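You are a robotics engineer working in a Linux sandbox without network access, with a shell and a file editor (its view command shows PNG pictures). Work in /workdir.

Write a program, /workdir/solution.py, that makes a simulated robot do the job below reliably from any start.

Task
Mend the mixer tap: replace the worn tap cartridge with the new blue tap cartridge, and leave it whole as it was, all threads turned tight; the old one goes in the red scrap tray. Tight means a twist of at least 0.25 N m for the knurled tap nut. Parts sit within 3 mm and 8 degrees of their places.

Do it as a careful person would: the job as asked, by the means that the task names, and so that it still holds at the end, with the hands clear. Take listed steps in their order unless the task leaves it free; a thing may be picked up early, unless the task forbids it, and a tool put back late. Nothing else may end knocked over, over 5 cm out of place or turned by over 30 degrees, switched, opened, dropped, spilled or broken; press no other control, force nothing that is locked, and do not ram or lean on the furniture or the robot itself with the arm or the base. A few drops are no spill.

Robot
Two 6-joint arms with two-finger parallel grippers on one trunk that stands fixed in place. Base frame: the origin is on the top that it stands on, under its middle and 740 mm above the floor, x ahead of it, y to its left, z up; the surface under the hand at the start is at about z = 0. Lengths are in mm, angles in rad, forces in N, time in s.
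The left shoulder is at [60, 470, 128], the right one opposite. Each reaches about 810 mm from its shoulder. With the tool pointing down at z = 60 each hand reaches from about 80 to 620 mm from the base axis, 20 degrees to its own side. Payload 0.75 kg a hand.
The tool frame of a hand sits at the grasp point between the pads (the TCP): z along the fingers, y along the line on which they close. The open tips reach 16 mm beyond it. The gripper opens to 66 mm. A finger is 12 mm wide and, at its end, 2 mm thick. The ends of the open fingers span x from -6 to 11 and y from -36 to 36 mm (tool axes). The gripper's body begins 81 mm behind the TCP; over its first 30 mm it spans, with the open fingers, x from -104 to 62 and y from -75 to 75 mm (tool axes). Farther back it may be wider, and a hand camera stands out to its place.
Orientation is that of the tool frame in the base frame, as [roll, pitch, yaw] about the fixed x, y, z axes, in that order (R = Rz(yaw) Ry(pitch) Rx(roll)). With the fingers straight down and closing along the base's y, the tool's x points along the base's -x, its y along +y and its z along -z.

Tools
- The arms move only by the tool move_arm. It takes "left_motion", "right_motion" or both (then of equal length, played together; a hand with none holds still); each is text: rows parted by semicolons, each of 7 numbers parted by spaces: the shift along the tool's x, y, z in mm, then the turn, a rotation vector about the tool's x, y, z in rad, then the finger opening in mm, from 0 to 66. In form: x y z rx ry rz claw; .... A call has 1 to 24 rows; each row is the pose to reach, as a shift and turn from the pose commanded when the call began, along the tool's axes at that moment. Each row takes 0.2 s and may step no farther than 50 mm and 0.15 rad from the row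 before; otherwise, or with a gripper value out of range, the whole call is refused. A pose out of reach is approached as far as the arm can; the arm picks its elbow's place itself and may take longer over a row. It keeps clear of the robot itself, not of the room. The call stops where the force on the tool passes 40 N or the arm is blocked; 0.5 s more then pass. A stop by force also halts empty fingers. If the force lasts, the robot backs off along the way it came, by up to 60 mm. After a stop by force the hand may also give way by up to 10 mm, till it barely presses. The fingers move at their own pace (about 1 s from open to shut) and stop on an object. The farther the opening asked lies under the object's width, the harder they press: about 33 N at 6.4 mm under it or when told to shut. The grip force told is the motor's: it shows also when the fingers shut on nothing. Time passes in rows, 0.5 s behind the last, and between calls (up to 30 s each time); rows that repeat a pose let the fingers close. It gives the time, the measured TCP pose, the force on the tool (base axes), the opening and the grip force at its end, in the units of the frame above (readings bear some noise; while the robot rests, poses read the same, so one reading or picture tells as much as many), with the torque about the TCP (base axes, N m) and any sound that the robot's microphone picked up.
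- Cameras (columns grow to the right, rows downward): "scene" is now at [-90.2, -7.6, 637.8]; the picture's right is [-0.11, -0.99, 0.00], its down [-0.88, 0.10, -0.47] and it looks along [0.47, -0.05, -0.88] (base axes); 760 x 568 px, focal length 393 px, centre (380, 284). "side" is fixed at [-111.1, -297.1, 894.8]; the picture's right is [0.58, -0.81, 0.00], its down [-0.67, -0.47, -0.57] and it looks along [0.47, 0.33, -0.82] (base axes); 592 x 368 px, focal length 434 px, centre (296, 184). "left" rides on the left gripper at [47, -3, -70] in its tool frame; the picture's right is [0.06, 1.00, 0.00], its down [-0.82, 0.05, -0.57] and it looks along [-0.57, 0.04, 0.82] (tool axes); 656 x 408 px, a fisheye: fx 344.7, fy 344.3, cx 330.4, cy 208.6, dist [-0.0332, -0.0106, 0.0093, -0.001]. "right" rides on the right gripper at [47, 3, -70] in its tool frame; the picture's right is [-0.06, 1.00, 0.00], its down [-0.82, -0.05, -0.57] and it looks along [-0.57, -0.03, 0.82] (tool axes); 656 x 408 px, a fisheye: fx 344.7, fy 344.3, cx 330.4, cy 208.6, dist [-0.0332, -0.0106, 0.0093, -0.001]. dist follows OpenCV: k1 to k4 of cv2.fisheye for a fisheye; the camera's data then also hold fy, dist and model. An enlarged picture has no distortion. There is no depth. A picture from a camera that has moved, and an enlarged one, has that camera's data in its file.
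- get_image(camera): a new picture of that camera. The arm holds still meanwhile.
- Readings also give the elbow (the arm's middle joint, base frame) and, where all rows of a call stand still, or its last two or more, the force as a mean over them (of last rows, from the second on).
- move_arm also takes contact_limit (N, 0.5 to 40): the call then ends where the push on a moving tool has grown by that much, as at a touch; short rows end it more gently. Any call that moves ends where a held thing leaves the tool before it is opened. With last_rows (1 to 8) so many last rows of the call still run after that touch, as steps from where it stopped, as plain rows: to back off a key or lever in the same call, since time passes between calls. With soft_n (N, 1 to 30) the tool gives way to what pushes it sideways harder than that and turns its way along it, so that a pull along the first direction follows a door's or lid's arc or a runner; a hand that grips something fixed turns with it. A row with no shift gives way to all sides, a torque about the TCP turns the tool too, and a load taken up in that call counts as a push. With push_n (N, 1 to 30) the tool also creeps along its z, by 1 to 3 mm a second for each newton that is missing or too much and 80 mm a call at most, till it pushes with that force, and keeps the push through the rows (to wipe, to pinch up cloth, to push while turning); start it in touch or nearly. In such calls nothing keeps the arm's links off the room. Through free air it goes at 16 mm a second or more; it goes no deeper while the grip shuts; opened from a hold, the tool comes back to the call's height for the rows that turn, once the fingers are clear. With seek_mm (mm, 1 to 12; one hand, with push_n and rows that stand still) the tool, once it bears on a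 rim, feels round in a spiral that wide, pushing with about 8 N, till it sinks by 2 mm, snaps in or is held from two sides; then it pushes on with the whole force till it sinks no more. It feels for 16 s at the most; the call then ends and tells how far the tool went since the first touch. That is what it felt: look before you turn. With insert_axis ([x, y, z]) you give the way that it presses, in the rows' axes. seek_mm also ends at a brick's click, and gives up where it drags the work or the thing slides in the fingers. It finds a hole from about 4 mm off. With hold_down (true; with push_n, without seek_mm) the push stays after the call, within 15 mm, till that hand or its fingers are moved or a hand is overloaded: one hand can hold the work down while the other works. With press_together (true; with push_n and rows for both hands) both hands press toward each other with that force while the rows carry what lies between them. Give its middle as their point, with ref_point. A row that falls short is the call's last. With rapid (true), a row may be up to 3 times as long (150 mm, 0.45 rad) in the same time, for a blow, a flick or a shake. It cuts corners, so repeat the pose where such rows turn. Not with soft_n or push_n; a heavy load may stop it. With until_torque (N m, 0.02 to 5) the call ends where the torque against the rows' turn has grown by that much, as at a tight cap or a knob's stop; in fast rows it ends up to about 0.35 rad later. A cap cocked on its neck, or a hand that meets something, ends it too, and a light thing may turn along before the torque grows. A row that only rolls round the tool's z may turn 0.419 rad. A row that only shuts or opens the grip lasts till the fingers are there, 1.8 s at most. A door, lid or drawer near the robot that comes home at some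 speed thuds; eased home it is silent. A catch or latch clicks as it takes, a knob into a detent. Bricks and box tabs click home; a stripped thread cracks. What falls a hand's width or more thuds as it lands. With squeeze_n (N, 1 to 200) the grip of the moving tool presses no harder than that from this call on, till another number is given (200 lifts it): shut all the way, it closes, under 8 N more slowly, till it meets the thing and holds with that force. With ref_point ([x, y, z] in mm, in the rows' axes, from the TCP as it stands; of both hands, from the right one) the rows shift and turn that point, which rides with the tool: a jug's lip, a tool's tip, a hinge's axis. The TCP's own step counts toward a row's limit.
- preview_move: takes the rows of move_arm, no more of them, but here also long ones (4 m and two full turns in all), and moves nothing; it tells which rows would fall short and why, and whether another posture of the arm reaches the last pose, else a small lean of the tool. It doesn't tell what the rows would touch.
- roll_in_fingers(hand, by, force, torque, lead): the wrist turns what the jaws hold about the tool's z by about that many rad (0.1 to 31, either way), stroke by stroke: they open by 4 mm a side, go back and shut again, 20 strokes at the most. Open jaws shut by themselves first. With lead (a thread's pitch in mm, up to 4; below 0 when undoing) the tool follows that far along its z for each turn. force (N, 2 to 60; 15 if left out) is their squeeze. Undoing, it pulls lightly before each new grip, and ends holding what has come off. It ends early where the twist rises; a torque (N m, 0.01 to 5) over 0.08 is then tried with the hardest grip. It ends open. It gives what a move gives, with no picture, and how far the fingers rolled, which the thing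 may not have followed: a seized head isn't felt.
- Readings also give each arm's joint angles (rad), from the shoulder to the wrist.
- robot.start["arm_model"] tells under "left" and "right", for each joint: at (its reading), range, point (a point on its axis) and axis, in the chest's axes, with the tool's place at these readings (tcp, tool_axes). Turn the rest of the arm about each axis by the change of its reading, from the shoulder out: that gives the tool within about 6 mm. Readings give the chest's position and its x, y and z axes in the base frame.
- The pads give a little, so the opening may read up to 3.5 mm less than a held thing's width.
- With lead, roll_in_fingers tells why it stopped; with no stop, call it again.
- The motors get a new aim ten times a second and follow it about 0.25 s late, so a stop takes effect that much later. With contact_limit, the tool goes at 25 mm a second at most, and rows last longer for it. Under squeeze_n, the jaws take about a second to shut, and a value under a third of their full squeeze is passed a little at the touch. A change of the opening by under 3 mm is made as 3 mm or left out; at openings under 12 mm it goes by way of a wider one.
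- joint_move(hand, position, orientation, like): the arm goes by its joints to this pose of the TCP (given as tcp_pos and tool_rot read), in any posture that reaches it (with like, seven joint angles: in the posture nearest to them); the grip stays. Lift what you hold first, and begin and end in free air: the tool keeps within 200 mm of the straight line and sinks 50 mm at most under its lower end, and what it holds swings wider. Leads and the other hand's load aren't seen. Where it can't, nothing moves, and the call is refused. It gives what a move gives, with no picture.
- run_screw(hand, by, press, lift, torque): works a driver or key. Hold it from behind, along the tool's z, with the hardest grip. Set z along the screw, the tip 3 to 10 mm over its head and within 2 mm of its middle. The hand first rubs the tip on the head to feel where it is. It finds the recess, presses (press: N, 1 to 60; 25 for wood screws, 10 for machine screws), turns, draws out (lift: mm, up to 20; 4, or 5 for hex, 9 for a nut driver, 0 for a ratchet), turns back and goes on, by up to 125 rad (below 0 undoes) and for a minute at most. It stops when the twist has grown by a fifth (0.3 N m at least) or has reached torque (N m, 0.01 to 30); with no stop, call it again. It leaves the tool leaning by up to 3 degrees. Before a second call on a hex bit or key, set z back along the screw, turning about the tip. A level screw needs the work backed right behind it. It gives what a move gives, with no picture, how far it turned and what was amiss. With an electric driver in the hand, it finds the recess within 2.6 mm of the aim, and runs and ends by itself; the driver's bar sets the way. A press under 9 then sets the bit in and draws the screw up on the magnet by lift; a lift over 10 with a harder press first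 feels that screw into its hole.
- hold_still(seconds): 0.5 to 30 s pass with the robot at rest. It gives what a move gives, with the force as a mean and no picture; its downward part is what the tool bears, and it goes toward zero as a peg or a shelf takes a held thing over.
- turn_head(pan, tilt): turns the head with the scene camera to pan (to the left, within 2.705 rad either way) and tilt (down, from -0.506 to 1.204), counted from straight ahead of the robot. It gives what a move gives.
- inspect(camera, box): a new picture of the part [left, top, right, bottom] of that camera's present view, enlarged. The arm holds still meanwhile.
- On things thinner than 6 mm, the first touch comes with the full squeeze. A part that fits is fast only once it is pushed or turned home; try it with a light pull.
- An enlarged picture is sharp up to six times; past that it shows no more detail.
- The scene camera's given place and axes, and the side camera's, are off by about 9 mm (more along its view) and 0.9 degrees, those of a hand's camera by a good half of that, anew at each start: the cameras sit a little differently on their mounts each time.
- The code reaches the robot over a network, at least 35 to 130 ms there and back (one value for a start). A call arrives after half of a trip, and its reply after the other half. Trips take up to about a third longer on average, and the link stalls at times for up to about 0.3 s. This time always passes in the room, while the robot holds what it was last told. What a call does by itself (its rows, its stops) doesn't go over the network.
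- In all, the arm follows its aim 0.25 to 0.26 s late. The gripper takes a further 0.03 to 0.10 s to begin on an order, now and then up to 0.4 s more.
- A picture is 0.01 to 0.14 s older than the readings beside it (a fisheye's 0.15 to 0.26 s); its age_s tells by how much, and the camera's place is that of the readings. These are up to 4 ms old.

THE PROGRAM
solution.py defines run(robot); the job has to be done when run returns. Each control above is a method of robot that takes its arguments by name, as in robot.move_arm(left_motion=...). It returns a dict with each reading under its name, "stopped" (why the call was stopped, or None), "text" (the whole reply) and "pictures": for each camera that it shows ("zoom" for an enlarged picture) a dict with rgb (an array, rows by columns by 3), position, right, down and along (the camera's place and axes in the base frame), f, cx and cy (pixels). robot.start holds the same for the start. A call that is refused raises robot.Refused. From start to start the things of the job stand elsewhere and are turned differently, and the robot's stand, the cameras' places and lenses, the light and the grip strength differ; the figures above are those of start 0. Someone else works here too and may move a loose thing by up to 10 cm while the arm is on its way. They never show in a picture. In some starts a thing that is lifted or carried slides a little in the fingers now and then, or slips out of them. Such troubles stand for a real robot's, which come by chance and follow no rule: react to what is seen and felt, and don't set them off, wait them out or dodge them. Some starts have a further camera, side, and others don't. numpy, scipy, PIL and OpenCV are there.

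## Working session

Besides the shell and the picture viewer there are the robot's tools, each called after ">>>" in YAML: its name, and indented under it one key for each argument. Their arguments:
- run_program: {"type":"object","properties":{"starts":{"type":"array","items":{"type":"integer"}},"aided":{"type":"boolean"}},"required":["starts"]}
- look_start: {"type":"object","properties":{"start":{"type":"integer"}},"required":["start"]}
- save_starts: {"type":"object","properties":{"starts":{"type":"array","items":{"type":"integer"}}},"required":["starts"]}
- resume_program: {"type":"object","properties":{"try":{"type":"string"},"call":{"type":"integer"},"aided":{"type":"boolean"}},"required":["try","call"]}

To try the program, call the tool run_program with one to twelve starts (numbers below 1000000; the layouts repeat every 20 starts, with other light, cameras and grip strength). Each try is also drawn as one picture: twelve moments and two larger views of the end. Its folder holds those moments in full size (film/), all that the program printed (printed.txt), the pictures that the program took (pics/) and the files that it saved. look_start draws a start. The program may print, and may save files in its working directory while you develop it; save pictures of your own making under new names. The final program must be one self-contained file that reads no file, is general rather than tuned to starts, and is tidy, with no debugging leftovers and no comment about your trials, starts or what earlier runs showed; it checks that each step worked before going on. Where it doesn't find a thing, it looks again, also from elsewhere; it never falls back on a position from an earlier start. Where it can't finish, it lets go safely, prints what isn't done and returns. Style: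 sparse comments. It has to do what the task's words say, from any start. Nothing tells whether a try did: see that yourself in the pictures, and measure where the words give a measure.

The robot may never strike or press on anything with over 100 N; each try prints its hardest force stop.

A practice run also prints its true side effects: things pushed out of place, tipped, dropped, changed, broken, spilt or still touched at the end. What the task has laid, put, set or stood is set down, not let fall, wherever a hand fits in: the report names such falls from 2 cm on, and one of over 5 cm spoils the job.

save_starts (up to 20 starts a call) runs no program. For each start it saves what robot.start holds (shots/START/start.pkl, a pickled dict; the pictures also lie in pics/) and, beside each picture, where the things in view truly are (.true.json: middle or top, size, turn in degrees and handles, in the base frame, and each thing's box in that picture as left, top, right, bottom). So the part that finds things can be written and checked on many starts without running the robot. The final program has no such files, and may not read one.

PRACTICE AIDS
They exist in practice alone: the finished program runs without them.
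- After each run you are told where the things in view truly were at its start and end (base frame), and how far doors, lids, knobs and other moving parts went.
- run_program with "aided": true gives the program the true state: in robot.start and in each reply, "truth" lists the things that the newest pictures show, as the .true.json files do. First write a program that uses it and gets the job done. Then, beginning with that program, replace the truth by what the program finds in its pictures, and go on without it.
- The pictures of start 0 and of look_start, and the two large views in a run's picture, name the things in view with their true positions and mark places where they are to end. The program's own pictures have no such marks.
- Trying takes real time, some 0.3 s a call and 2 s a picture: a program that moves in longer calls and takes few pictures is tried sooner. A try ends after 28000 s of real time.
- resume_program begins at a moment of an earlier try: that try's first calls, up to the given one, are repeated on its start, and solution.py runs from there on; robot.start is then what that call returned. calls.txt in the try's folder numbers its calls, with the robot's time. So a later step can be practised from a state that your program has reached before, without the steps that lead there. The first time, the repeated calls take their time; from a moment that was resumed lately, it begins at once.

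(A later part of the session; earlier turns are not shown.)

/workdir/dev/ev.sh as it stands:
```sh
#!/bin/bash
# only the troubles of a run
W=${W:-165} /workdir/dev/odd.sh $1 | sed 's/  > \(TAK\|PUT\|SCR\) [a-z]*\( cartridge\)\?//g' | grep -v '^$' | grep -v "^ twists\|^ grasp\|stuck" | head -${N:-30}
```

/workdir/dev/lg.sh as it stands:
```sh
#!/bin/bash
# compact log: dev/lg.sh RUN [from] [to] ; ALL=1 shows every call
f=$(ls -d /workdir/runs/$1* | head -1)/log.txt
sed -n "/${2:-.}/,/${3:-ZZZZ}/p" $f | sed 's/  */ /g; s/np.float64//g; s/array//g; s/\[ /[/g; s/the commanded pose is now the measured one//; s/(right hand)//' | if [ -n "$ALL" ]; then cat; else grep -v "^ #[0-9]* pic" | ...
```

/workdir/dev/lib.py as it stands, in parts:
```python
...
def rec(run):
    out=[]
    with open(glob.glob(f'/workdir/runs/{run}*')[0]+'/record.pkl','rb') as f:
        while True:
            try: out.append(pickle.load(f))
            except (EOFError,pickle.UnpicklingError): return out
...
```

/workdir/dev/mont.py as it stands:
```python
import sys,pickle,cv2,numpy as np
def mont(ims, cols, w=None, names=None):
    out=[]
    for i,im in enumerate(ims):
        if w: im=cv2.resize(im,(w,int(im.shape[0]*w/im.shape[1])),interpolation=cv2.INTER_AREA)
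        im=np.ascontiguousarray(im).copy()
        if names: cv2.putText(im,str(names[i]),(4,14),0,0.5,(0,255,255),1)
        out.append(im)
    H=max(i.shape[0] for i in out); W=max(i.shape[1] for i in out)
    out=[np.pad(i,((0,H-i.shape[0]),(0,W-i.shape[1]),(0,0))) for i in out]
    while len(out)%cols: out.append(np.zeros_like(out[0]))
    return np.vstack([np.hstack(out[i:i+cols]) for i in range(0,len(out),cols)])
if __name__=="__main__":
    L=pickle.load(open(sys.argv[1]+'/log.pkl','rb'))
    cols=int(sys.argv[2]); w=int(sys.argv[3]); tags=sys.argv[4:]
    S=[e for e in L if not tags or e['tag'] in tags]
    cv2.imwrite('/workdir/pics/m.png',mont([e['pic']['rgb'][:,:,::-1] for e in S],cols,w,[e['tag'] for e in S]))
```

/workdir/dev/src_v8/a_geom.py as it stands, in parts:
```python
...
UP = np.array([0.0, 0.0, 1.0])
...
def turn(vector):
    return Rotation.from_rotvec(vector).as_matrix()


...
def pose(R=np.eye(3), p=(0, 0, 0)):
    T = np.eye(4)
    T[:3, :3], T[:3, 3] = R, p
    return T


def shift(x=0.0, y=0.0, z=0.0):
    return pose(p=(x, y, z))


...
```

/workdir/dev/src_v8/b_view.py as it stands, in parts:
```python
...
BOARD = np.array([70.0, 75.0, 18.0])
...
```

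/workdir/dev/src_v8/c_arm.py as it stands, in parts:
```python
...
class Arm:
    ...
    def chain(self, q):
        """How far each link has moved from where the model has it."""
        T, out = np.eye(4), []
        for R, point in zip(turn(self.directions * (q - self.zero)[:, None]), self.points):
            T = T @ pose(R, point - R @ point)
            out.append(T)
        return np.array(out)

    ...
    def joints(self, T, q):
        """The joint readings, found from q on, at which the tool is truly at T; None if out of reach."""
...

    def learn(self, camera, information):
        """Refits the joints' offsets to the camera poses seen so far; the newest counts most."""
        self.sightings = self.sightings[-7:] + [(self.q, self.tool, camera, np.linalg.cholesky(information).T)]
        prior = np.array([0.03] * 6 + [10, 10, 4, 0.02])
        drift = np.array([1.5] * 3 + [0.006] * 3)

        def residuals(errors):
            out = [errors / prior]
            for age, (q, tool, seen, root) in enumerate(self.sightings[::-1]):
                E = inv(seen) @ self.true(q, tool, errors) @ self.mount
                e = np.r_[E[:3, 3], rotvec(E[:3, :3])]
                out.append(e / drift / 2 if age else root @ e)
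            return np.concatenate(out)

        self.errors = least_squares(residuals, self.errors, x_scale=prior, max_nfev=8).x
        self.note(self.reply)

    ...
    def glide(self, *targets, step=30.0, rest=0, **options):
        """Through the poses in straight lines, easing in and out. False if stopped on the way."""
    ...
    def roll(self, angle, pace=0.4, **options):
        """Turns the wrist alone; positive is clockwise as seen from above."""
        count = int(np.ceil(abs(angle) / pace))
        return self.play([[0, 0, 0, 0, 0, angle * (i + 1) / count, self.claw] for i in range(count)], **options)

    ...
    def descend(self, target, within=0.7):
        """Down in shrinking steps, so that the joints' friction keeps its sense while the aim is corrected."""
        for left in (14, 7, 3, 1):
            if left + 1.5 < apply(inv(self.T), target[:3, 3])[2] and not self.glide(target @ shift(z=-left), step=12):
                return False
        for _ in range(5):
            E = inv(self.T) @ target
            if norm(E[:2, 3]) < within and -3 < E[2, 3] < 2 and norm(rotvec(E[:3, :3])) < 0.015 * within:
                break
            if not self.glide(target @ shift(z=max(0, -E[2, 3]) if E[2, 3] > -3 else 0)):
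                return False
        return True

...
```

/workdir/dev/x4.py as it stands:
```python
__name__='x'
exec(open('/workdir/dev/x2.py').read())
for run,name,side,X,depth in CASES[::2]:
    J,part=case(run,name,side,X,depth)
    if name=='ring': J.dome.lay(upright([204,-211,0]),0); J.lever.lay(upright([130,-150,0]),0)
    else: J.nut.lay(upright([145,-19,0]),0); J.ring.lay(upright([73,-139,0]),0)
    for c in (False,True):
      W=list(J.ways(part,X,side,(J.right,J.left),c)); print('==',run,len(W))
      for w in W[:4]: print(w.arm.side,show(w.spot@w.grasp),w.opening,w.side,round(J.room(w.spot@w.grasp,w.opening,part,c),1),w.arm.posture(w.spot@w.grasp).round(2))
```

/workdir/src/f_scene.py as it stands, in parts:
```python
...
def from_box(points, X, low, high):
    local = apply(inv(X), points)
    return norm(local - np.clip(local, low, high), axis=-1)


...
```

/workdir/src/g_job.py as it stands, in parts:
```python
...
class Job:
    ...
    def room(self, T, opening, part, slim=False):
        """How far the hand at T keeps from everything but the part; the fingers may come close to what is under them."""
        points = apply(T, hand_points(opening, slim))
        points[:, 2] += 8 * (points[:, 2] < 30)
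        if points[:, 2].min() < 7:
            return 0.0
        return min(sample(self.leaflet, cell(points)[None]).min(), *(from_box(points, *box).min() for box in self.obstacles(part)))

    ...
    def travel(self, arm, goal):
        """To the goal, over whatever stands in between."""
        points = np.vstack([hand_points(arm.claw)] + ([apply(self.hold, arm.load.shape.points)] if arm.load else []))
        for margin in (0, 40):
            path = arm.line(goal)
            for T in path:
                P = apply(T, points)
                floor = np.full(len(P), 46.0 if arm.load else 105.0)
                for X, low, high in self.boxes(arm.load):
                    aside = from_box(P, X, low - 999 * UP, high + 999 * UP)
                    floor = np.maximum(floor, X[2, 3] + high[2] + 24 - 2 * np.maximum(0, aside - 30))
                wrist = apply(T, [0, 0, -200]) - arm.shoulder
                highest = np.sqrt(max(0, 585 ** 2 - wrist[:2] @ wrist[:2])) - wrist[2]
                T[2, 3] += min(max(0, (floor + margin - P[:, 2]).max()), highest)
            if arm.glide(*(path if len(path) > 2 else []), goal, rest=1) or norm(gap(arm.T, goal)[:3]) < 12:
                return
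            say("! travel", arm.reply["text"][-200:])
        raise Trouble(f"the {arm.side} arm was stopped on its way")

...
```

```bash
cd /workdir && N=30 W=200 dev/ev.sh 026; echo; ALL=1 W=220 dev/lg.sh 023 "search ring" | sed -n 1,26p
```

```text
 ! RECOVER nut the nut slipped out of the fingers [0.7 -1.1 200.3 | -0.6 -0.8 179.8]
 SEATED nut [-2.7 -2.0 14.6 | -1.3 -0.6 -0.0] 0.62 TRUE c=-1 -1 143 foot=122 yaw=-92 tilt=13
 in hand nut [4.6 -0.1 -0.3 | -7.0 -0.7 0.2] 0.71 at [6.5 -1.5 199.3 | -7.1 -1.6 0.2] TRUE c=4 -1 213 foot=196 yaw=-90 tilt=8 [0.71]
 ! RECOVER blue cartridge the blue cartridge slipped out of the fingers [-89.3 33.7 75.2 | 13.0 -14.2 134.5]
 search blue cartridge [166.17 -121.47 20. ] 0.02 0.74 0.16 [171.4 -127.1 0.0 | 0.0 0.0 140.4] TRUE c=173 -124 40 foot=0 yaw=-132 tilt=2
 in hand blue cartridge [21.0 0.1 38.5 | -38.8 -0.5 53.4] 0.78 at [-81.7 48.3 29.2 | -0.5 2.1 134.3] TRUE c=-82 54 71 foot=30 yaw=-133 tilt=1 [0.78]
 #299 t=377.5 r 16 [-4.64 60.01 -1.44 -0.54 -0.01 0.56 20. ] p=[165.8, -95.6, 133.1] w=29.6 right hand out of reach, approached as far as the arm can: row 4 (row 4: joint 5 at its end (1 is at the shou
 ! travel rad)
 #300 t=378.3 r 16 [-54.39 58.18 45.71 -0.55 -0.03 0.57 20. ] p=[165.6, -95.8, 135.6] w=29.6 right hand out of reach, approached as far as the arm can: row 1 (row 1: joint 5 at its end (1 is at the sho
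 ! travel rad)
 ! RECOVER blue cartridge the right arm was stopped on its way [-83.3 57.9 136.6 | 0.3 -40.9 -90.5]
 #302 t=379.4 r 13 [-56.32 57.81 47.29 -0.55 -0.03 0.57 20. ] p=[166.4, -96.1, 142.2] w=29.6 right hand out of reach, approached as far as the arm can: row 1 (row 1: joint 5 at its end (1 is at the sho
 ! travel rad)
 #303 t=380.2 r 16 [-60.76 58.55 52.22 -0.56 -0.02 0.58 20. ] p=[166.4, -96.1, 142.3] w=29.6 right hand out of reach, approached as far as the arm can: row 1 (row 1: joint 5 at its end (1 is at the sho
 ! travel rad)
 ! RECOVER blue cartridge the right arm was stopped on its way [-82.5 57.6 143.4 | 0.8 -40.3 -90.2]
 #305 t=381.4 r 13 [-60.73 58.57 52.33 -0.56 -0.01 0.58 20. ] p=[166.5, -96.6, 145.7] w=29.6 right hand out of reach, approached as far as the arm can: row 1 (row 1: joint 5 at its end (1 is at the sho
 ! travel rad)
 #306 t=382.2 r 16 [-63.1 58.6 54.8 -0.55 -0.01 0.59 20. ] p=[166.5, -97.5, 147.8] w=29.6 right hand out of reach, approached as far as the arm can: row 1 (row 1: joint 5 at its end (1 is at the should
 ! travel rad)
 ! RECOVER blue cartridge the right arm was stopped on its way [-82.3 56.2 148.9 | 0.8 -39.9 -90.1]
 #308 t=383.3 r 13 [-64.98 58.6 55.95 -0.55 -0. 0.59 20. ] p=[165.9, -98.7, 151.5] w=29.6 right hand out of reach, approached as far as the arm can: row 1 (row 1: joint 5 at its end (1 is at the should
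 ! travel rad)
 #309 t=384.1 r 16 [-68.15 58.04 57.96 -0.55 0. 0.59 20. ] p=[165.8, -99.2, 153.2] w=29.6 right hand out of reach, approached as far as the arm can: row 1 (row 1: joint 5 at its end (1 is at the should
 ! travel rad)
 ! RECOVER blue cartridge the right arm was stopped on its way [-83.0 54.4 154.3 | 0.9 -39.6 -90.2]
 #311 t=385.3 r 13 [-69.62 57.93 58.96 -0.55 0. 0.59 20. ] p=[166.2, -99.8, 154.4] w=29.6 right hand out of reach, approached as far as the arm can: row 1 (row 1: joint 5 at its end (1 is at the should
 ! travel rad)
 #312 t=386.1 r 16 [-70.8 58.23 59.69 -0.55 0. 0.59 20. ] p=[166.0, -100.3, 156.4] w=29.6 right hand out of reach, approached as far as the arm can: row 1 (row 1: joint 5 at its end (1 is at the should
 ! travel rad)

search ring [230.29 -107.57 20. ] 0.02 0.74 0.24 [238.6 -109.7 18.0 | 0.0 0.0 -0.3] TRUE c=240 -110 23 foot=18 yaw=105 tilt=180
 #112 t=146.7 r turn_head {'pan': -0.25, 'tilt': 1.1} p=[267.6, -403.1, 296.1] w=65.6 g=0.1 F=[1.7, 1.6, 1.8] T=[0.01, -0.13, -0.03] 
 #113 pic {'right_motion': '2.5520 23.2923 -100.5482 0.0806 -0.0528 0.0713 66.0000; 7.0162 47.0538 -81.0907 0.1553 -0.1268 0.1116 66.0000; 11.6137 70.9455 -61.6296 0.2136 -0.2163 0.1331 66.0000; 16.3533 94.9032 -42.1454 
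 grasp right [9.2 0.0 0.5 | -39.1 0.0 0.0] 0 0 45.0
 #114 t=152.8 r 20 [103.04 285.82 213.25 -0.25 -0.73 -0.53 45. ] p=[176.4, -117.8, 82.2] w=44.5 g=0.0 F=[0.0, 1.1, 2.2] T=[-0.07, -0.06, -0.16] 
 #115 pic {'camera': 'right', 'box': [110, 0, 550, 240]}
 on table ring [244.8 -114.5 13.7 | -0.9 -0.3 29.7] 0.83 TRUE c=240 -110 23 foot=18 yaw=105 tilt=180
 #116 t=154.8 r 5 [4.48 -7.33 28.87 -0.01 -0.01 -0. 45. ] p=[191.9, -115.4, 57.3] w=44.5 g=0.1 F=[-1.6, 1.1, 2.2] T=[-0.08, -0.07, -0.16] 
 #117 t=155.7 r 1 [-2.08 -1.42 7.88 0.01 -0. 0. 45. ] p=[199.8, -116.5, 49.3] w=44.5 g=0.0 F=[-0.3, -4.3, 1.0] T=[0.01, 0.02, -0.05] 
 #118 t=156.5 r 1 [-3.06 3.65 1.82 -0.01 -0.01 0.01 45. ] p=[201.1, -112.0, 50.1] w=44.5 g=0.1 F=[0.3, -3.4, 1.9] T=[0.0, 0.06, -0.02] 
 #119 t=157.3 r 1 [0.03 0.45 2. -0.01 0. 0. 45. ] p=[201.3, -110.2, 50.6] w=44.5 g=0.2 F=[-0.7, -2.3, 0.9] T=[-0.08, -0.13, -0.16] 
 #120 t=158.2 r 1 [1.16 -1.06 2.58 0.01 0. -0.01 45. ] p=[202.1, -110.0, 47.9] w=44.5 g=0.0 F=[-0.9, -2.8, 1.3] T=[-0.07, -0.11, -0.02] 
 #121 pic {'camera': 'right', 'box': [110, 0, 550, 240]}
 on table ring [243.8 -114.7 14.9 | 0.1 0.4 29.7] 0.72 TRUE c=240 -110 23 foot=18 yaw=105 tilt=180
 #122 t=159.6 r 2 [-0.62 -0.8 12.45 0.01 0.02 0. 45. ] p=[210.1, -107.0, 37.1] w=44.5 g=0.1 F=[-1.5, -3.4, 2.3] T=[-0.03, -0.06, -0.15] 
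 #123 t=160.4 r 1 [-1.85 0.91 5.8 -0.01 0. -0. 45. ] p=[214.9, -103.7, 34.6] w=44.5 g=0.1 F=[-0.4, -3.5, 2.3] T=[-0.02, -0.05, -0.17] 
 #124 t=161.2 r 1 [0.79 0.46 4.01 -0. -0. -0.01 45. ] p=[215.1, -101.9, 34.0] w=44.5 g=0.1 F=[-9.4, -16.9, 16.2] T=[0.16, 0.1, 0.17] 
 #125 t=162.2 r 1 [1.27 -1.03 4.8 0. 0.01 0. 45. ] p=[215.2, -101.8, 33.9] w=44.2 g=0.0 F=[-1.5, -1.1, -0.3] T=[0.09, 0.0, 0.14] stopped in row 1 : the force on the tool passed its limit at 54 N (the readings are from af
 #126 t=163.2 r 2 [0. 0. 0. 0. 0. 0. 45.] p=[215.2, -101.9, 34.0] w=44.2 g=0.1 F=[0.4, 0.7, 0.8] T=[0.03, 0.02, 0.04] 
 #127 t=165.2 r 7 [-1.24 0.73 -39.86 -0. -0. -0. 45. ] p=[192.5, -114.0, 59.6] w=44.5 g=0.0 F=[1.0, 4.9, -3.3] T=[0.06, 0.1, 0.16] 
 #128 t=170.2 r 22 [-105.54 -283.34 -235.37 0.26 0.72 0.52 45. ] p=[266.6, -405.1, 298.2] w=44.5 g=0.0 F=[-1.6, 0.3, -3.3] T=[0.02, -0.18, -0.02] 
 #129 t=171.3 r turn_head {'pan': -0.25, 'tilt': 1.1} p=[266.6, -405.1, 298.4] w=44.5 g=0.1 F=[-2.0, -0.3, -3.0] T=[0.04, -0.14, -0.05] 
 #130 t=172.4 r hold_still {'seconds': 0.5} p=[266.6, -405.1, 298.6] w=44.5 g=0.0 F=[-0.5, 0.1, -3.1] T=[-0.01, -0.17, -0.01] 
 #131 pic {'camera': 'scene'}
 #132 pic {'camera': 'scene', 'box': [337, 243, 424, 307]}
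search ring [233.31 -105.55 20. ] 0.02 0.64 0.15 [238.5 -109.6 18.0 | 0.0 0.0 -0.3] TRUE c=240 -110 23 foot=18 yaw=105 tilt=180
```

```bash
cd /workdir && python - <<'E'
def sub(f,a,b):
    s=open(f).read(); assert s.count(a)==1,(f,a,s.count(a)); open(f,'w').write(s.replace(a,b))
A,G='src/c_arm.py','src/g_job.py'
sub(G,'''        points[:, 2] += 8 * (points[:, 2] < 30)
        if points[:, 2].min() < 7:
            return 0.0
''','''        if points[:, 2].min() < -1 or not from_box(points + UP, self.tap, -BOARD, BOARD).all():
            return 0.0
        points[:, 2] += 8 * (points[:, 2] < 30)
''')
sub(G,'''            if arm.glide(*(path if len(path) > 2 else []), goal, rest=1)''','''            if arm.glide(*(arm.eased(path) if len(path) > 2 else []), goal, rest=1)''')
sub(A,'''    def learn(self, camera, information):
''','''    def eased(self, path):
        """The poses, tilted back where the wrist does not bend that far."""
        q = self.q
        for T in path:
            for _ in range(20):
                q = q if (found := self.joints(T, q)) is None else found
                if found is None or q[4] < self.limits[4, 1] - 0.05:
                    break
                T = pose(turn(-0.04 * self.chain(q)[4, :3, :3] @ self.directions[4]) @ T[:3, :3], T[:3, 3])
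            yield T

    def learn(self, camera, information):
''')
E
python dev/x4.py | head -8; dev/build.sh 022_start45 269
```

```text
== 022_start32 0
== 022_start32 5
right [238.5 -111.6 35.0 | -0.0 39.1 90.0] 43.0 0 1.7 [0.89 0.14 2.34 1.49 0.44 1.12]
right [238.5 -111.6 35.0 | -0.0 39.1 90.0] 37.0 0 1.7 [0.89 0.14 2.34 1.49 0.44 1.12]
right [234.2 -112.1 32.3 | 33.8 19.5 30.0] 45.0 0 1.8 [ 1.38  0.17  2.3  -1.37  0.55 -1.1 ]
right [238.5 -114.5 32.3 | -0.0 39.1 90.0] 45.0 0 1.6 [0.89 0.14 2.35 1.52 0.45 1.09]
== 022_start45 12
right [171.2 -125.5 41.5 | 1.9 -29.9 93.6] 46.0 0 6.7 [ 1.34  0.52  1.57 -0.15  1.59  2.89]
```

>>> resume_program:
  try: "022_start45"
  call: 269
  aided: true

```text
start 45: the program ran to its end; ended at 709 s after 316 calls; force stops 0; side effects: none; picture: runs/027_start45/film.png
truly, at the start (base frame, mm): blue tap cartridge middle [127.0, -115.0, 40.0], turned 137.0 degrees; chrome dome middle [250.0, -150.0, 131.0], turned -90.0 degrees; mixer lever middle [216.0, -150.0, 178.0], turned -90.0 degrees; red scrap tray top [220.0, 180.0, 4.0], turned -90.0 degrees; mixer tap leaflet middle [474.0, -280.0, 133.0], turned -100.0 degrees
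truly, at the end (base frame, mm): blue tap cartridge middle [248.0, -150.0, 140.0], turned -89.0 degrees; knurled tap nut middle [250.0, -150.0, 130.0], turned 165.0 degrees; hot limit ring middle [250.0, -149.0, 148.0], turned -90.0 degrees; chrome dome middle [250.0, -151.0, 131.0], turned -89.0 degrees; mixer lever middle [216.0, -150.0, 178.0], turned -90.0 degrees; worn tap cartridge middle [209.0, 190.0, 44.0], turned -90.0 degrees; red scrap tray top [220.0, 180.0, 4.0], turned -90.0 degrees; mixer tap leaflet middle [474.0, -280.0, 133.0], turned -100.0 degrees; red scrap tray middle [220.0, 180.0, 13.0], turned -90.0 degrees
The tap is mended and the worn cartridge is in the tray.
calls 585
```

```bash
cd /workdir && N=20 W=200 dev/ev.sh 027; grep -c "heard: snap" runs/027*/log.txt; for s in 31 41 42 43 44; do echo == $s $(grep -c "heard: snap" runs/022_start$s/log.txt) $(grep "SEATED lever" runs/022_start$s/log.txt | tail -1); done;  N=12 W=200 dev/ev.sh 022_start44
```

```text
 ! RECOVER nut the nut slipped out of the fingers [0.7 -1.1 200.3 | -0.6 -0.8 179.8]
 SEATED nut [-2.7 -2.0 14.6 | -1.3 -0.6 -0.0] 0.62 TRUE c=-1 -1 143 foot=122 yaw=-92 tilt=13
 in hand nut [4.6 -0.1 -0.3 | -7.0 -0.7 0.2] 0.71 at [6.5 -1.5 199.3 | -7.1 -1.6 0.2] TRUE c=4 -1 213 foot=196 yaw=-90 tilt=8 [0.71]
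 ! RECOVER blue cartridge the blue cartridge slipped out of the fingers [-89.3 33.7 75.2 | 13.0 -14.2 134.5]
 search blue cartridge [166.17 -121.47 20. ] 0.02 0.77 0.16 [171.4 -127.1 0.0 | 0.0 0.0 140.8] TRUE c=173 -124 40 foot=0 yaw=-132 tilt=2
 in hand blue cartridge [21.3 -0.0 37.1 | -38.3 -0.4 54.1] 0.78 at [-81.0 47.5 27.5 | -0.5 3.5 135.5] TRUE c=-81 54 70 foot=29 yaw=-132 tilt=3 [0.78]
 in hand blue cartridge [21.9 0.0 1.9 | -16.6 -0.0 -90.9] 0.39 at [-145.8 53.2 16.1 | -0.4 1.5 -176.9] TRUE c=-145 59 60 foot=19 yaw=-176 tilt=2 [0.39, 0.37, 0.35]
 in hand blue cartridge [22.6 -0.1 -0.0 | -16.4 0.1 -91.1] 0.47 at [20.9 -466.5 15.5 | -0.2 -2.3 -0.2] TRUE c=11 -470 60 foot=19 yaw=1 tilt=2 [0.47, 0.42, 0.42]
1
== 31 1 SEATED lever [0.4 -0.1 1.5 | -0.4 0.1 0.4] 0.67 TRUE c=-35 0 178 foot=167 yaw=0 tilt=0
== 41 1 SEATED lever [0.0 0.1 0.5 | 0.7 0.2 0.5] 0.7 TRUE c=-34 0 178 foot=167 yaw=0 tilt=0
== 42 1 SEATED lever [0.7 -0.0 1.0 | -0.5 0.1 0.1] 0.69 TRUE c=-35 0 178 foot=167 yaw=0 tilt=0
== 43 1 SEATED lever [1.0 0.0 0.5 | -0.5 -0.1 -0.5] 0.62 TRUE c=-34 1 178 foot=167 yaw=-1 tilt=0
== 44 1 SEATED lever [1.1 -0.5 0.4 | -0.6 0.2 -0.3] 0.6 TRUE c=-34 0 178 foot=167 yaw=0 tilt=0
 ! DROP lever [2.7 -0.8 192.7 | -0.3 -0.5 179.9] 0.0
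 in hand lever [1.3 -0.1 -5.5 | -1.6 0.1 0.3] 0.44 at [-99.8 -130.3 27.5 | -12.0 -0.8 -0.3] TRUE c=-136 -131 31 foot=11 yaw=0 tilt=11 [0.44, 0.44, 0.39]
 ! DROP nut [-0.2 -0.7 169.2 | -0.9 -1.6 -179.6] -0.0
 ! RECOVER nut the nut slipped out of the fingers [-0.6 -0.2 167.6 | -0.9 -1.4 -179.7]
 SEATED nut [0.1 0.1 3.4 | 0.8 0.0 -0.0] 0.7 TRUE c=0 0 135 foot=121 yaw=-62 tilt=0
 ! RECOVER nut motion must be text of numbers, spaces and semicolons [-1.3 -2.7 159.9 | -1.5 -1.9 -179.9]
 search nut [349.83 -323.92 20. ] 0.02 0.80 0.36 0.45 [354.3 -327.8 0.0 | 0.0 0.0 0.6] TRUE c=351 -329 14 foot=0 yaw=-62 tilt=0
 search blue cartridge [81.39 -280.59 20. ] 0.02 0.00 0.00 [66.5 -247.7 0.0 | 0.0 0.0 116.3] TRUE c=124 -311 40 foot=0 yaw=-81 tilt=0
 search blue cartridge [41.5 -245.57 20. ] 0.02 0.00 0.00 [66.5 -248.1 0.0 | 0.0 0.0 -121.3] TRUE c=124 -311 40 foot=0 yaw=-81 tilt=0
 search blue cartridge [123.34 -193.1 20. ] 0.02 0.00 0.00 [126.9 -162.7 0.0 | 0.0 0.0 37.6] TRUE c=124 -311 40 foot=0 yaw=-81 tilt=0
 search blue cartridge [75.2 -199.33 20. ] 0.02 0.00 0.00 [65.1 -221.4 0.0 | 0.0 0.0 -140.6] TRUE c=124 -311 40 foot=0 yaw=-81 tilt=0
 search blue cartridge [245.4 -256.2 20. ] 0.02 0.00 0.00 [251.0 -279.3 0.0 | 0.0 0.0 -15.3] TRUE c=124 -311 40 foot=0 yaw=-81 tilt=0
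```

```bash
cd /workdir && sed -i 's|count = int(np.ceil(abs(angle) / pace))|count = 1 + int(abs(angle) / pace)|' src/c_arm.py && grep -n "int(abs(angle)" src/c_arm.py; f=runs/022_start44/log.txt; n=$(grep -n "passed its limit" $f | head -1 | cut -d: -f1); sed -n "$((n-14)),$((n+8))p" $f | sed 's/  */ /g' | grep -v " pic " | cut -c1-200
```

```text
164:        count = 1 + int(abs(angle) / pace)
 #472 t=613.4 r 1 [ 0.21 -0.57 10.14 -0. 0. 0. 45. ] p=[269.6, -316.9, 31.5] w=44.9 g=0.1 F=[-0.2, 0.9, 2.6] T=[-0.09, 0.08, 0.0] 
 #473 t=614.1 r 1 [-0.27 -0.23 7.86 -0. 0. 0. 45. ] p=[270.6, -317.4, 23.2] w=44.9 g=0.1 F=[0.5, 0.9, 2.8] T=[-0.08, 0.06, 0.03] 
 #474 t=614.9 r 1 [ 0.68 0.3 3.5 -0. 0. 0. 45. ] p=[269.5, -318.4, 20.5] w=44.9 g=0.0 F=[0.5, 0.3, 2.5] T=[-0.15, 0.05, 0.05] 
 #475 t=615.6 r 1 [-0.45 1.21 2.77 0. 0. 0. 45. ] p=[268.7, -318.4, 17.0] w=44.9 g=0.1 F=[-0.6, -1.6, 1.8] T=[-0.11, 0.09, 0.02] 
 #476 t=616.4 r 1 [-1.25 1.2 0.23 -0. -0.01 -0.01 45. ] p=[268.8, -317.9, 16.2] w=45.2 g=0.6 F=[-3.0, -2.6, 7.9] T=[-0.22, 0.16, -0.12] 
 #477 t=617.2 r 1 [-1.11 0.69 -0.01 -0. -0. -0.01 45. ] p=[268.7, -317.7, 16.1] w=45.6 g=2.2 F=[-3.1, -2.0, 12.3] T=[-0.5, 0.23, -0.09] 
 #478 t=617.9 r 1 [-1.19 0.48 -0. -0. -0.01 -0. 45. ] p=[268.7, -317.6, 16.1] w=45.8 g=1.3 F=[-6.1, -2.8, 14.8] T=[-0.54, 0.36, -0.2] 
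 #479 t=618.7 r 1 [-1.2 0.38 -0.02 -0. -0. -0. 45. ] p=[268.7, -317.6, 16.2] w=45.8 g=2.4 F=[-8.3, -6.0, 15.5] T=[-0.45, 0.28, -0.2] 
 #480 t=619.4 r 1 [-1.21 0.38 -0. -0. -0. -0. 45. ] p=[268.8, -317.2, 16.4] w=46.1 g=2.8 F=[-12.9, -5.8, 21.8] T=[-0.64, 0.47, -0.23] 
 on table ring [275.8 -295.8 0.0 | -0.1 -0.3 0.4] 0.79 TRUE c=272 -297 5 foot=0 yaw=0 tilt=0
 #482 t=620.5 r 1 [-1.21 -0.26 0.03 -0.01 -0. -0. 45. ] p=[268.8, -317.1, 16.4] w=46.3 g=3.4 F=[-13.0, -7.4, 28.2] T=[-0.85, 0.43, -0.28] 
 #483 t=621.2 r 1 [-1.2 -0.37 0.01 -0. -0. -0. 45. ] p=[268.8, -317.1, 16.4] w=46.4 g=3.8 F=[-16.5, -9.4, 26.4] T=[-0.75, 0.35, -0.27] 
 #484 t=622.0 r 1 [-1.2 -0.36 0.01 -0. -0. -0. 45. ] p=[268.8, -317.1, 16.4] w=46.4 g=4.0 F=[-15.7, -5.6, 29.6] T=[-0.88, 0.57, -0.34] 
 #485 t=623.1 r 1 [-1.2 -0.36 0.01 -0. -0. -0. 45. ] p=[268.8, -318.0, 16.3] w=45.1 g=1.2 F=[0.9, -1.1, 3.0] T=[-0.08, 0.06, -0.06] stopped in row 1 (right hand): the force on the tool passed its limi
 #486 t=624.0 r 2 [ 0. 0. 0. 0. 0. 0. 45.] p=[268.8, -318.0, 16.3] w=45.1 g=0.5 F=[0.7, 0.7, 1.2] T=[-0.06, 0.06, -0.02] 
 #487 t=626.0 r 7 [ -0.22 -1.74 -39.61 0. -0. 0. 45. ] p=[266.4, -319.7, 50.9] w=44.9 g=0.0 F=[0.9, 0.1, -3.8] T=[0.05, -0.15, 0.02] 
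 #488 t=629.2 r 13 [ 5.99 -119.79 -244.03 0. -0. 0.03 45. ] p=[265.2, -432.2, 299.6] w=44.9 g=0.1 F=[-2.1, 0.9, -3.9] T=[-0.03, -0.17, -0.04] 
 #489 t=630.2 r turn_head {'pan': -0.25, 'tilt': 1.1} p=[265.4, -432.2, 300.1] w=44.9 g=0.0 F=[-2.3, 0.5, -2.7] T=[-0.07, -0.13, 0.01] 
 #490 t=631.3 r hold_still {'seconds': 0.5} p=[265.4, -432.5, 300.3] w=44.9 g=0.0 F=[-1.7, 1.2, -3.2] T=[-0.02, -0.11, -0.03] 
search ring [ 259.12 -288.39 20. ] 0.02 0.59 0.18 [273.8 -296.4 0.0 | 0.0 0.0 0.6] TRUE c=272 -297 5 foot=0 yaw=0 tilt=0
```

```bash
cd /workdir && python - <<'E'
def sub(f,a,b):
    s=open(f).read(); assert s.count(a)==1,(f,a,s.count(a)); open(f,'w').write(s.replace(a,b))
A,G='src/c_arm.py','src/g_job.py'
sub(A,'''            if not self.glide(target @ shift(z=max(0, -E[2, 3]) if E[2, 3] > -3 else 0)):
''','''            overshoot, touching = -E[2, 3] * (-3 < E[2, 3] < 0), self.force[2] > 10
            if not self.glide(target @ shift(z=overshoot - 4 * touching)):
''')
E
DROPS='{"all":0.12}' dev/build.sh
```

```text
(no output)
```

>>> run_program:
  starts: [46,47,48,49,50,51,52,53,54,55,56,57]
  aided: true

```text
start 46: the program ran to its end; ended at 856 s after 644 calls; force stops 0; side effects: none; picture: runs/028_start46/film.png
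truly, at the start (base frame, mm): blue tap cartridge middle [178.0, -224.0, 40.0], turned -26.0 degrees; chrome dome middle [200.0, -100.0, 131.0], turned -90.0 degrees; mixer lever middle [165.0, -100.0, 178.0], turned -90.0 degrees; red scrap tray top [170.0, 230.0, 4.0], turned -90.0 degrees; mixer tap leaflet middle [428.0, -59.0, 133.0], turned -83.0 degrees; red scrap tray middle [170.0, 230.0, 13.0], turned -90.0 degrees
truly, at the end (base frame, mm): blue tap cartridge middle [198.0, -100.0, 140.0], turned -90.0 degrees; chrome dome middle [200.0, -99.0, 131.0], turned -86.0 degrees; mixer lever middle [165.0, -100.0, 178.0], turned -90.0 degrees; worn tap cartridge middle [165.0, 249.0, 44.0], turned 92.0 degrees; red scrap tray top [170.0, 233.0, 4.0], turned -91.0 degrees; red scrap tray middle [170.0, 233.0, 13.0], turned -91.0 degrees; mixer tap leaflet middle [428.0, -59.0, 133.0], turned -83.0 degrees
The tap is mended and the worn cartridge is in the tray.
calls 644

start 47: the program ran to its end; ended at 973 s after 687 calls; force stops 0; side effects: none; picture: runs/028_start47/film.png
truly, at the start (base frame, mm): blue tap cartridge middle [55.0, -275.0, 40.0], turned -77.0 degrees; chrome dome middle [200.0, -100.0, 131.0], turned -90.0 degrees; mixer lever middle [166.0, -100.0, 178.0], turned -90.0 degrees; red scrap tray top [170.0, 230.0, 4.0], turned -90.0 degrees; red scrap tray middle [170.0, 230.0, 13.0], turned -90.0 degrees; mixer tap leaflet middle [422.0, 11.0, 133.0], turned -72.0 degrees
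truly, at the end (base frame, mm): blue tap cartridge middle [198.0, -100.0, 140.0], turned -92.0 degrees; chrome dome middle [200.0, -101.0, 131.0], turned -91.0 degrees; mixer lever middle [166.0, -100.0, 178.0], turned -89.0 degrees; worn tap cartridge middle [156.0, 242.0, 44.0], turned -90.0 degrees; red scrap tray top [170.0, 230.0, 4.0], turned -90.0 degrees; red scrap tray middle [170.0, 230.0, 13.0], turned -90.0 degrees
The tap is mended and the worn cartridge is in the tray.
calls 687

start 48: the program ran to its end; ended at 591 s after 476 calls; force stops 0; side effects: none; picture: runs/028_start48/film.png
truly, at the start (base frame, mm): blue tap cartridge middle [232.0, -306.0, 40.0], turned -105.0 degrees; chrome dome middle [250.0, -50.0, 131.0], turned -90.0 degrees; mixer lever middle [216.0, -50.0, 178.0], turned -90.0 degrees; red scrap tray top [220.0, 280.0, 4.0], turned -90.0 degrees; mixer tap leaflet middle [511.0, -173.0, 133.0], turned -95.0 degrees; red scrap tray middle [220.0, 280.0, 13.0], turned -90.0 degrees
truly, at the end (base frame, mm): blue tap cartridge middle [248.0, -50.0, 140.0], turned -89.0 degrees; chrome dome middle [250.0, -50.0, 131.0], turned -91.0 degrees; mixer lever middle [216.0, -50.0, 178.0], turned -91.0 degrees; worn tap cartridge middle [205.0, 296.0, 44.0], turned -90.0 degrees; red scrap tray top [220.0, 280.0, 4.0], turned -90.0 degrees; red scrap tray middle [220.0, 280.0, 13.0], turned -90.0 degrees; mixer tap leaflet middle [511.0, -173.0, 133.0], turned -95.0 degrees
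The tap is mended and the worn cartridge is in the tray.
calls 476

start 49: the program ran to its end; ended at 639 s after 530 calls; force stops 0; side effects: none; picture: runs/028_start49/film.png
truly, at the start (base frame, mm): blue tap cartridge middle [240.0, -188.0, 40.0], turned 80.0 degrees; chrome dome middle [250.0, -50.0, 131.0], turned -90.0 degrees; mixer lever middle [216.0, -50.0, 178.0], turned -90.0 degrees; red scrap tray top [220.0, 280.0, 4.0], turned -90.0 degrees; mixer tap leaflet middle [496.0, 47.0, 133.0], turned -109.0 degrees; red scrap tray middle [220.0, 280.0, 13.0], turned -90.0 degrees
truly, at the end (base frame, mm): blue tap cartridge middle [248.0, -49.0, 140.0], turned -91.0 degrees; chrome dome middle [250.0, -50.0, 131.0], turned -91.0 degrees; mixer lever middle [216.0, -50.0, 178.0], turned -90.0 degrees; worn tap cartridge middle [222.0, 290.0, 44.0], turned 92.0 degrees; red scrap tray top [220.0, 280.0, 4.0], turned -90.0 degrees; red scrap tray middle [220.0, 280.0, 13.0], turned -90.0 degrees
The tap is mended and the worn cartridge is in the tray.
calls 530

start 50: the program ran to its end; ended at 932 s after 692 calls; force stops 0; side effects: none; picture: runs/028_start50/film.png
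truly, at the start (base frame, mm): blue tap cartridge middle [117.0, -248.0, 40.0], turned 154.0 degrees; chrome dome middle [200.0, -100.0, 131.0], turned -90.0 degrees; mixer lever middle [165.0, -100.0, 178.0], turned -90.0 degrees; red scrap tray top [170.0, 230.0, 4.0], turned -90.0 degrees; red scrap tray middle [170.0, 230.0, 13.0], turned -90.0 degrees; mixer tap leaflet middle [422.0, -60.0, 133.0], turned -100.0 degrees
truly, at the end (base frame, mm): blue tap cartridge middle [198.0, -100.0, 140.0], turned -89.0 degrees; chrome dome middle [199.0, -100.0, 131.0], turned -90.0 degrees; mixer lever middle [165.0, -100.0, 178.0], turned -90.0 degrees; worn tap cartridge middle [160.0, 230.0, 44.0], turned -1.0 degrees; red scrap tray top [170.0, 230.0, 4.0], turned -90.0 degrees; red scrap tray middle [170.0, 230.0, 13.0], turned -90.0 degrees; mixer tap leaflet middle [428.0, -63.0, 133.0], turned -98.0 degrees
The tap is mended and the worn cartridge is in the tray.
calls 692

start 51: the program ran to its end; ended at 805 s after 606 calls; force stops 0; side effects: none; picture: runs/028_start51/film.png
truly, at the start (base frame, mm): blue tap cartridge middle [324.0, -282.0, 40.0], turned 14.0 degrees; chrome dome middle [250.0, -50.0, 131.0], turned -90.0 degrees; mixer lever middle [215.0, -50.0, 178.0], turned -90.0 degrees; red scrap tray top [220.0, 280.0, 4.0], turned -90.0 degrees; mixer tap leaflet middle [529.0, 25.0, 133.0], turned -83.0 degrees; red scrap tray middle [220.0, 280.0, 13.0], turned -90.0 degrees
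truly, at the end (base frame, mm): blue tap cartridge middle [248.0, -50.0, 140.0], turned -89.0 degrees; chrome dome middle [250.0, -49.0, 131.0], turned -90.0 degrees; mixer lever middle [215.0, -50.0, 178.0], turned -90.0 degrees; worn tap cartridge middle [206.0, 295.0, 44.0], turned -90.0 degrees; red scrap tray top [220.0, 280.0, 4.0], turned -90.0 degrees; red scrap tray middle [220.0, 280.0, 13.0], turned -90.0 degrees
The tap is mended and the worn cartridge is in the tray.
calls 606

start 52: the program ran to its end; ended at 817 s after 647 calls; force stops 0; side effects: none; picture: runs/028_start52/film.png
truly, at the start (base frame, mm): blue tap cartridge middle [252.0, -271.0, 40.0], turned 23.0 degrees; chrome dome middle [250.0, -50.0, 131.0], turned -90.0 degrees; mixer lever middle [216.0, -50.0, 178.0], turned -90.0 degrees; red scrap tray top [220.0, 280.0, 4.0], turned -90.0 degrees; mixer tap leaflet middle [521.0, 1.0, 133.0], turned -101.0 degrees; red scrap tray middle [220.0, 280.0, 13.0], turned -90.0 degrees
truly, at the end (base frame, mm): blue tap cartridge middle [248.0, -50.0, 140.0], turned -89.0 degrees; chrome dome middle [250.0, -50.0, 131.0], turned -90.0 degrees; mixer lever middle [216.0, -50.0, 178.0], turned -90.0 degrees; worn tap cartridge middle [210.0, 295.0, 44.0], turned -90.0 degrees; red scrap tray top [220.0, 280.0, 4.0], turned -90.0 degrees; red scrap tray middle [220.0, 280.0, 13.0], turned -90.0 degrees
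The tap is mended and the worn cartridge is in the tray.
calls 647

start 53: the program ran to its end; ended at 565 s after 471 calls; force stops 0; side effects: none; picture: runs/028_start53/film.png
truly, at the start (base frame, mm): blue tap cartridge middle [237.0, -238.0, 40.0], turned 34.0 degrees; chrome dome middle [200.0, -100.0, 131.0], turned -90.0 degrees; mixer lever middle [166.0, -100.0, 178.0], turned -90.0 degrees; red scrap tray top [170.0, 230.0, 4.0], turned -90.0 degrees; mixer tap leaflet middle [440.0, 20.0, 133.0], turned -96.0 degrees; red scrap tray middle [170.0, 230.0, 13.0], turned -90.0 degrees
truly, at the end (base frame, mm): blue tap cartridge middle [198.0, -100.0, 140.0], turned -89.0 degrees; chrome dome middle [200.0, -100.0, 131.0], turned -89.0 degrees; mixer lever middle [166.0, -100.0, 178.0], turned -90.0 degrees; worn tap cartridge middle [156.0, 240.0, 44.0], turned -91.0 degrees; red scrap tray top [170.0, 230.0, 4.0], turned -90.0 degrees; red scrap tray middle [170.0, 230.0, 13.0], turned -90.0 degrees
The tap is mended and the worn cartridge is in the tray.
calls 471

start 54: the program ran to its end; ended at 633 s after 496 calls; force stops 0; side effects: none; picture: runs/028_start54/film.png
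truly, at the start (base frame, mm): blue tap cartridge middle [196.0, -172.0, 40.0], turned 154.0 degrees; chrome dome middle [350.0, -150.0, 131.0], turned -90.0 degrees; mixer lever middle [316.0, -150.0, 178.0], turned -90.0 degrees; red scrap tray top [320.0, 180.0, 4.0], turned -90.0 degrees; mixer tap leaflet middle [571.0, -245.0, 133.0], turned -88.0 degrees; red scrap tray middle [320.0, 180.0, 13.0], turned -90.0 degrees
truly, at the end (base frame, mm): blue tap cartridge middle [348.0, -149.0, 140.0], turned -89.0 degrees; chrome dome middle [350.0, -149.0, 131.0], turned -89.0 degrees; mixer lever middle [316.0, -150.0, 178.0], turned -90.0 degrees; worn tap cartridge middle [304.0, 193.0, 44.0], turned -90.0 degrees; red scrap tray top [320.0, 180.0, 4.0], turned -90.0 degrees; red scrap tray middle [320.0, 180.0, 13.0], turned -90.0 degrees; mixer tap leaflet middle [571.0, -245.0, 133.0], turned -88.0 degrees
The tap is mended and the worn cartridge is in the tray.
calls 496

start 55: the program ran to its end; ended at 601 s after 522 calls; force stops 0; side effects: none; picture: runs/028_start55/film.png
truly, at the start (base frame, mm): blue tap cartridge middle [188.0, -230.0, 40.0], turned 60.0 degrees; chrome dome middle [200.0, -100.0, 131.0], turned -90.0 degrees; mixer lever middle [165.0, -100.0, 178.0], turned -90.0 degrees; red scrap tray top [170.0, 230.0, 4.0], turned -90.0 degrees; mixer tap leaflet middle [465.0, -139.0, 133.0], turned -98.0 degrees; red scrap tray middle [170.0, 230.0, 13.0], turned -90.0 degrees
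truly, at the end (base frame, mm): blue tap cartridge middle [198.0, -100.0, 140.0], turned -90.0 degrees; chrome dome middle [199.0, -101.0, 131.0], turned -90.0 degrees; mixer lever middle [165.0, -100.0, 178.0], turned -90.0 degrees; worn tap cartridge middle [157.0, 237.0, 44.0], turned -91.0 degrees; red scrap tray top [170.0, 230.0, 4.0], turned -90.0 degrees; red scrap tray middle [170.0, 230.0, 13.0], turned -90.0 degrees; mixer tap leaflet middle [465.0, -139.0, 133.0], turned -98.0 degrees
The tap is mended and the worn cartridge is in the tray.
calls 522

start 56: the program ran to its end; ended at 668 s after 538 calls; force stops 0; side effects: none; picture: runs/028_start56/film.png
truly, at the start (base frame, mm): blue tap cartridge middle [110.0, -289.0, 40.0], turned -81.0 degrees; chrome dome middle [250.0, -50.0, 131.0], turned -90.0 degrees; mixer lever middle [216.0, -50.0, 178.0], turned -90.0 degrees; red scrap tray top [220.0, 280.0, 4.0], turned -90.0 degrees; mixer tap leaflet middle [470.0, -55.0, 133.0], turned -108.0 degrees; red scrap tray middle [220.0, 280.0, 13.0], turned -90.0 degrees
truly, at the end (base frame, mm): blue tap cartridge middle [248.0, -50.0, 140.0], turned -90.0 degrees; chrome dome middle [250.0, -49.0, 131.0], turned -90.0 degrees; mixer lever middle [216.0, -50.0, 178.0], turned -89.0 degrees; worn tap cartridge middle [204.0, 281.0, 44.0], turned -89.0 degrees; red scrap tray top [220.0, 280.0, 4.0], turned -90.0 degrees; red scrap tray middle [220.0, 280.0, 13.0], turned -90.0 degrees
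The tap is mended and the worn cartridge is in the tray.
calls 538

start 57: the program ran to its end; ended at 636 s after 510 calls; force stops 0; side effects: none; picture: runs/028_start57/film.png
truly, at the start (base frame, mm): blue tap cartridge middle [221.0, -261.0, 40.0], turned -63.0 degrees; chrome dome middle [250.0, -50.0, 131.0], turned -90.0 degrees; mixer lever middle [216.0, -50.0, 178.0], turned -90.0 degrees; red scrap tray top [220.0, 280.0, 4.0], turned -90.0 degrees; mixer tap leaflet middle [483.0, -84.0, 133.0], turned -70.0 degrees; red scrap tray middle [220.0, 280.0, 13.0], turned -90.0 degrees
truly, at the end (base frame, mm): blue tap cartridge middle [248.0, -50.0, 140.0], turned -89.0 degrees; chrome dome middle [251.0, -50.0, 131.0], turned -92.0 degrees; mixer lever middle [216.0, -49.0, 178.0], turned -91.0 degrees; worn tap cartridge middle [214.0, 288.0, 44.0], turned -89.0 degrees; red scrap tray top [220.0, 280.0, 4.0], turned -90.0 degrees; red scrap tray middle [220.0, 280.0, 13.0], turned -90.0 degrees; mixer tap leaflet middle [483.0, -84.0, 133.0], turned -70.0 degrees
The tap is mended and the worn cartridge is in the tray.
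calls 510
```

```bash
cd /workdir && cp -r src dev/src_v9 && cat > dev/chk.py <<'E'
import re,sys,glob
for d in sorted(glob.glob('/workdir/runs/'+sys.argv[1]+'*')):
    L=open(d+'/log.txt').read()
    last=lambda p:(re.findall(p,L) or ['-'])[-1]
    snd=re.findall(r'heard: (\w+)',L)
    tw=last(r'twists \[(.*?)\]').split()[-2:]
    print(d[-7:],'drops',L.count('! DROP'),'rec',L.count('RECOVER'),'stuck',L.count('! stuck'),'notfast',L.count('NOT FAST'),[s for s in snd if s!='thud'][-1:],tw,'|',
      *[last(r'SEATED %s .*TRUE (.*)'%n).replace('foot=','f').replace('tilt=','t').replace('yaw=','y')+' |' for n in ('nut','ring','lever')])
E
python dev/chk.py 028; python - <<'E'
import sys
exec(open('/workdir/dev/lib.py').read())
R=rec('028_start50'); p=None
for e in R[1:]:
    for t in e['reply'].get('truth') or []:
        if 'leaflet' in t['name'] and t['centre']!=p: p=t['centre']; print(e['n'],p,t['yaw'])
E
```

```text
start46 drops 3 rec 3 stuck 1 notfast 0 ['snap'] ['0.43', '0.47'] | c=0 0 130 f117 y-111 t0 | c=-1 0 148 f144 y29 t180 | c=-35 0 178 f167 y0 t0 |
start47 drops 3 rec 3 stuck 1 notfast 0 ['snap'] ['0.4', '0.46'] | c=0 0 130 f117 y-90 t0 | c=-1 0 148 f144 y-16 t0 | c=-34 0 178 f167 y1 t0 |
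start48 drops 2 rec 1 stuck 0 notfast 0 ['snap'] ['0.44', '0.51'] | c=0 0 130 f117 y-76 t0 | c=1 1 148 f144 y0 t0 | c=-34 0 178 f167 y-1 t0 |
start49 drops 0 rec 0 stuck 0 notfast 0 ['snap'] ['0.41', '0.45'] | c=0 0 130 f117 y-89 t0 | c=0 0 148 f144 y-1 t0 | c=-34 0 178 f167 y0 t0 |
start50 drops 3 rec 3 stuck 0 notfast 0 ['snap'] ['0.44', '0.54'] | c=0 0 130 f117 y-96 t0 | c=0 0 148 f144 y0 t0 | c=-35 0 178 f167 y0 t0 |
start51 drops 3 rec 3 stuck 0 notfast 0 ['snap'] ['0.31', '0.49'] | c=0 0 130 f117 y17 t0 | c=0 0 148 f144 y0 t0 | c=-35 0 178 f167 y0 t0 |
start52 drops 2 rec 2 stuck 0 notfast 0 ['snap'] ['0.45', '0.49'] | c=0 0 130 f117 y-104 t0 | c=0 0 148 f144 y0 t0 | c=-34 0 178 f167 y0 t0 |
start53 drops 4 rec 0 stuck 0 notfast 0 ['snap'] ['0.39', '0.53'] | c=0 0 130 f117 y-104 t0 | c=0 0 148 f144 y0 t0 | c=-34 0 178 f167 y0 t0 |
start54 drops 0 rec 0 stuck 1 notfast 0 ['snap'] ['0.4', '0.5'] | c=0 0 130 f117 y-69 t0 | c=0 0 148 f144 y0 t0 | c=-34 0 178 f167 y0 t0 |
start55 drops 3 rec 3 stuck 0 notfast 1 ['snap'] ['0.29', '0.47'] | c=0 0 130 f117 y-103 t0 | c=0 1 148 f144 y0 t0 | c=-35 0 178 f167 y0 t0 |
start56 drops 3 rec 2 stuck 1 notfast 0 ['snap'] ['0.41', '0.51'] | c=0 0 130 f117 y-46 t0 | c=-1 0 148 f144 y0 t0 | c=-34 0 178 f167 y1 t0 |
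start57 drops 0 rec 0 stuck 3 notfast 0 ['snap'] ['0.33', '0.46'] | c=0 0 130 f117 y-102 t0 | c=0 0 148 f144 y0 t0 | c=-34 1 178 f167 y-1 t0 |
1 [422.0, -60.0, 133.0] -100.0
181 [428.0, -63.0, 133.0] -98.0
```

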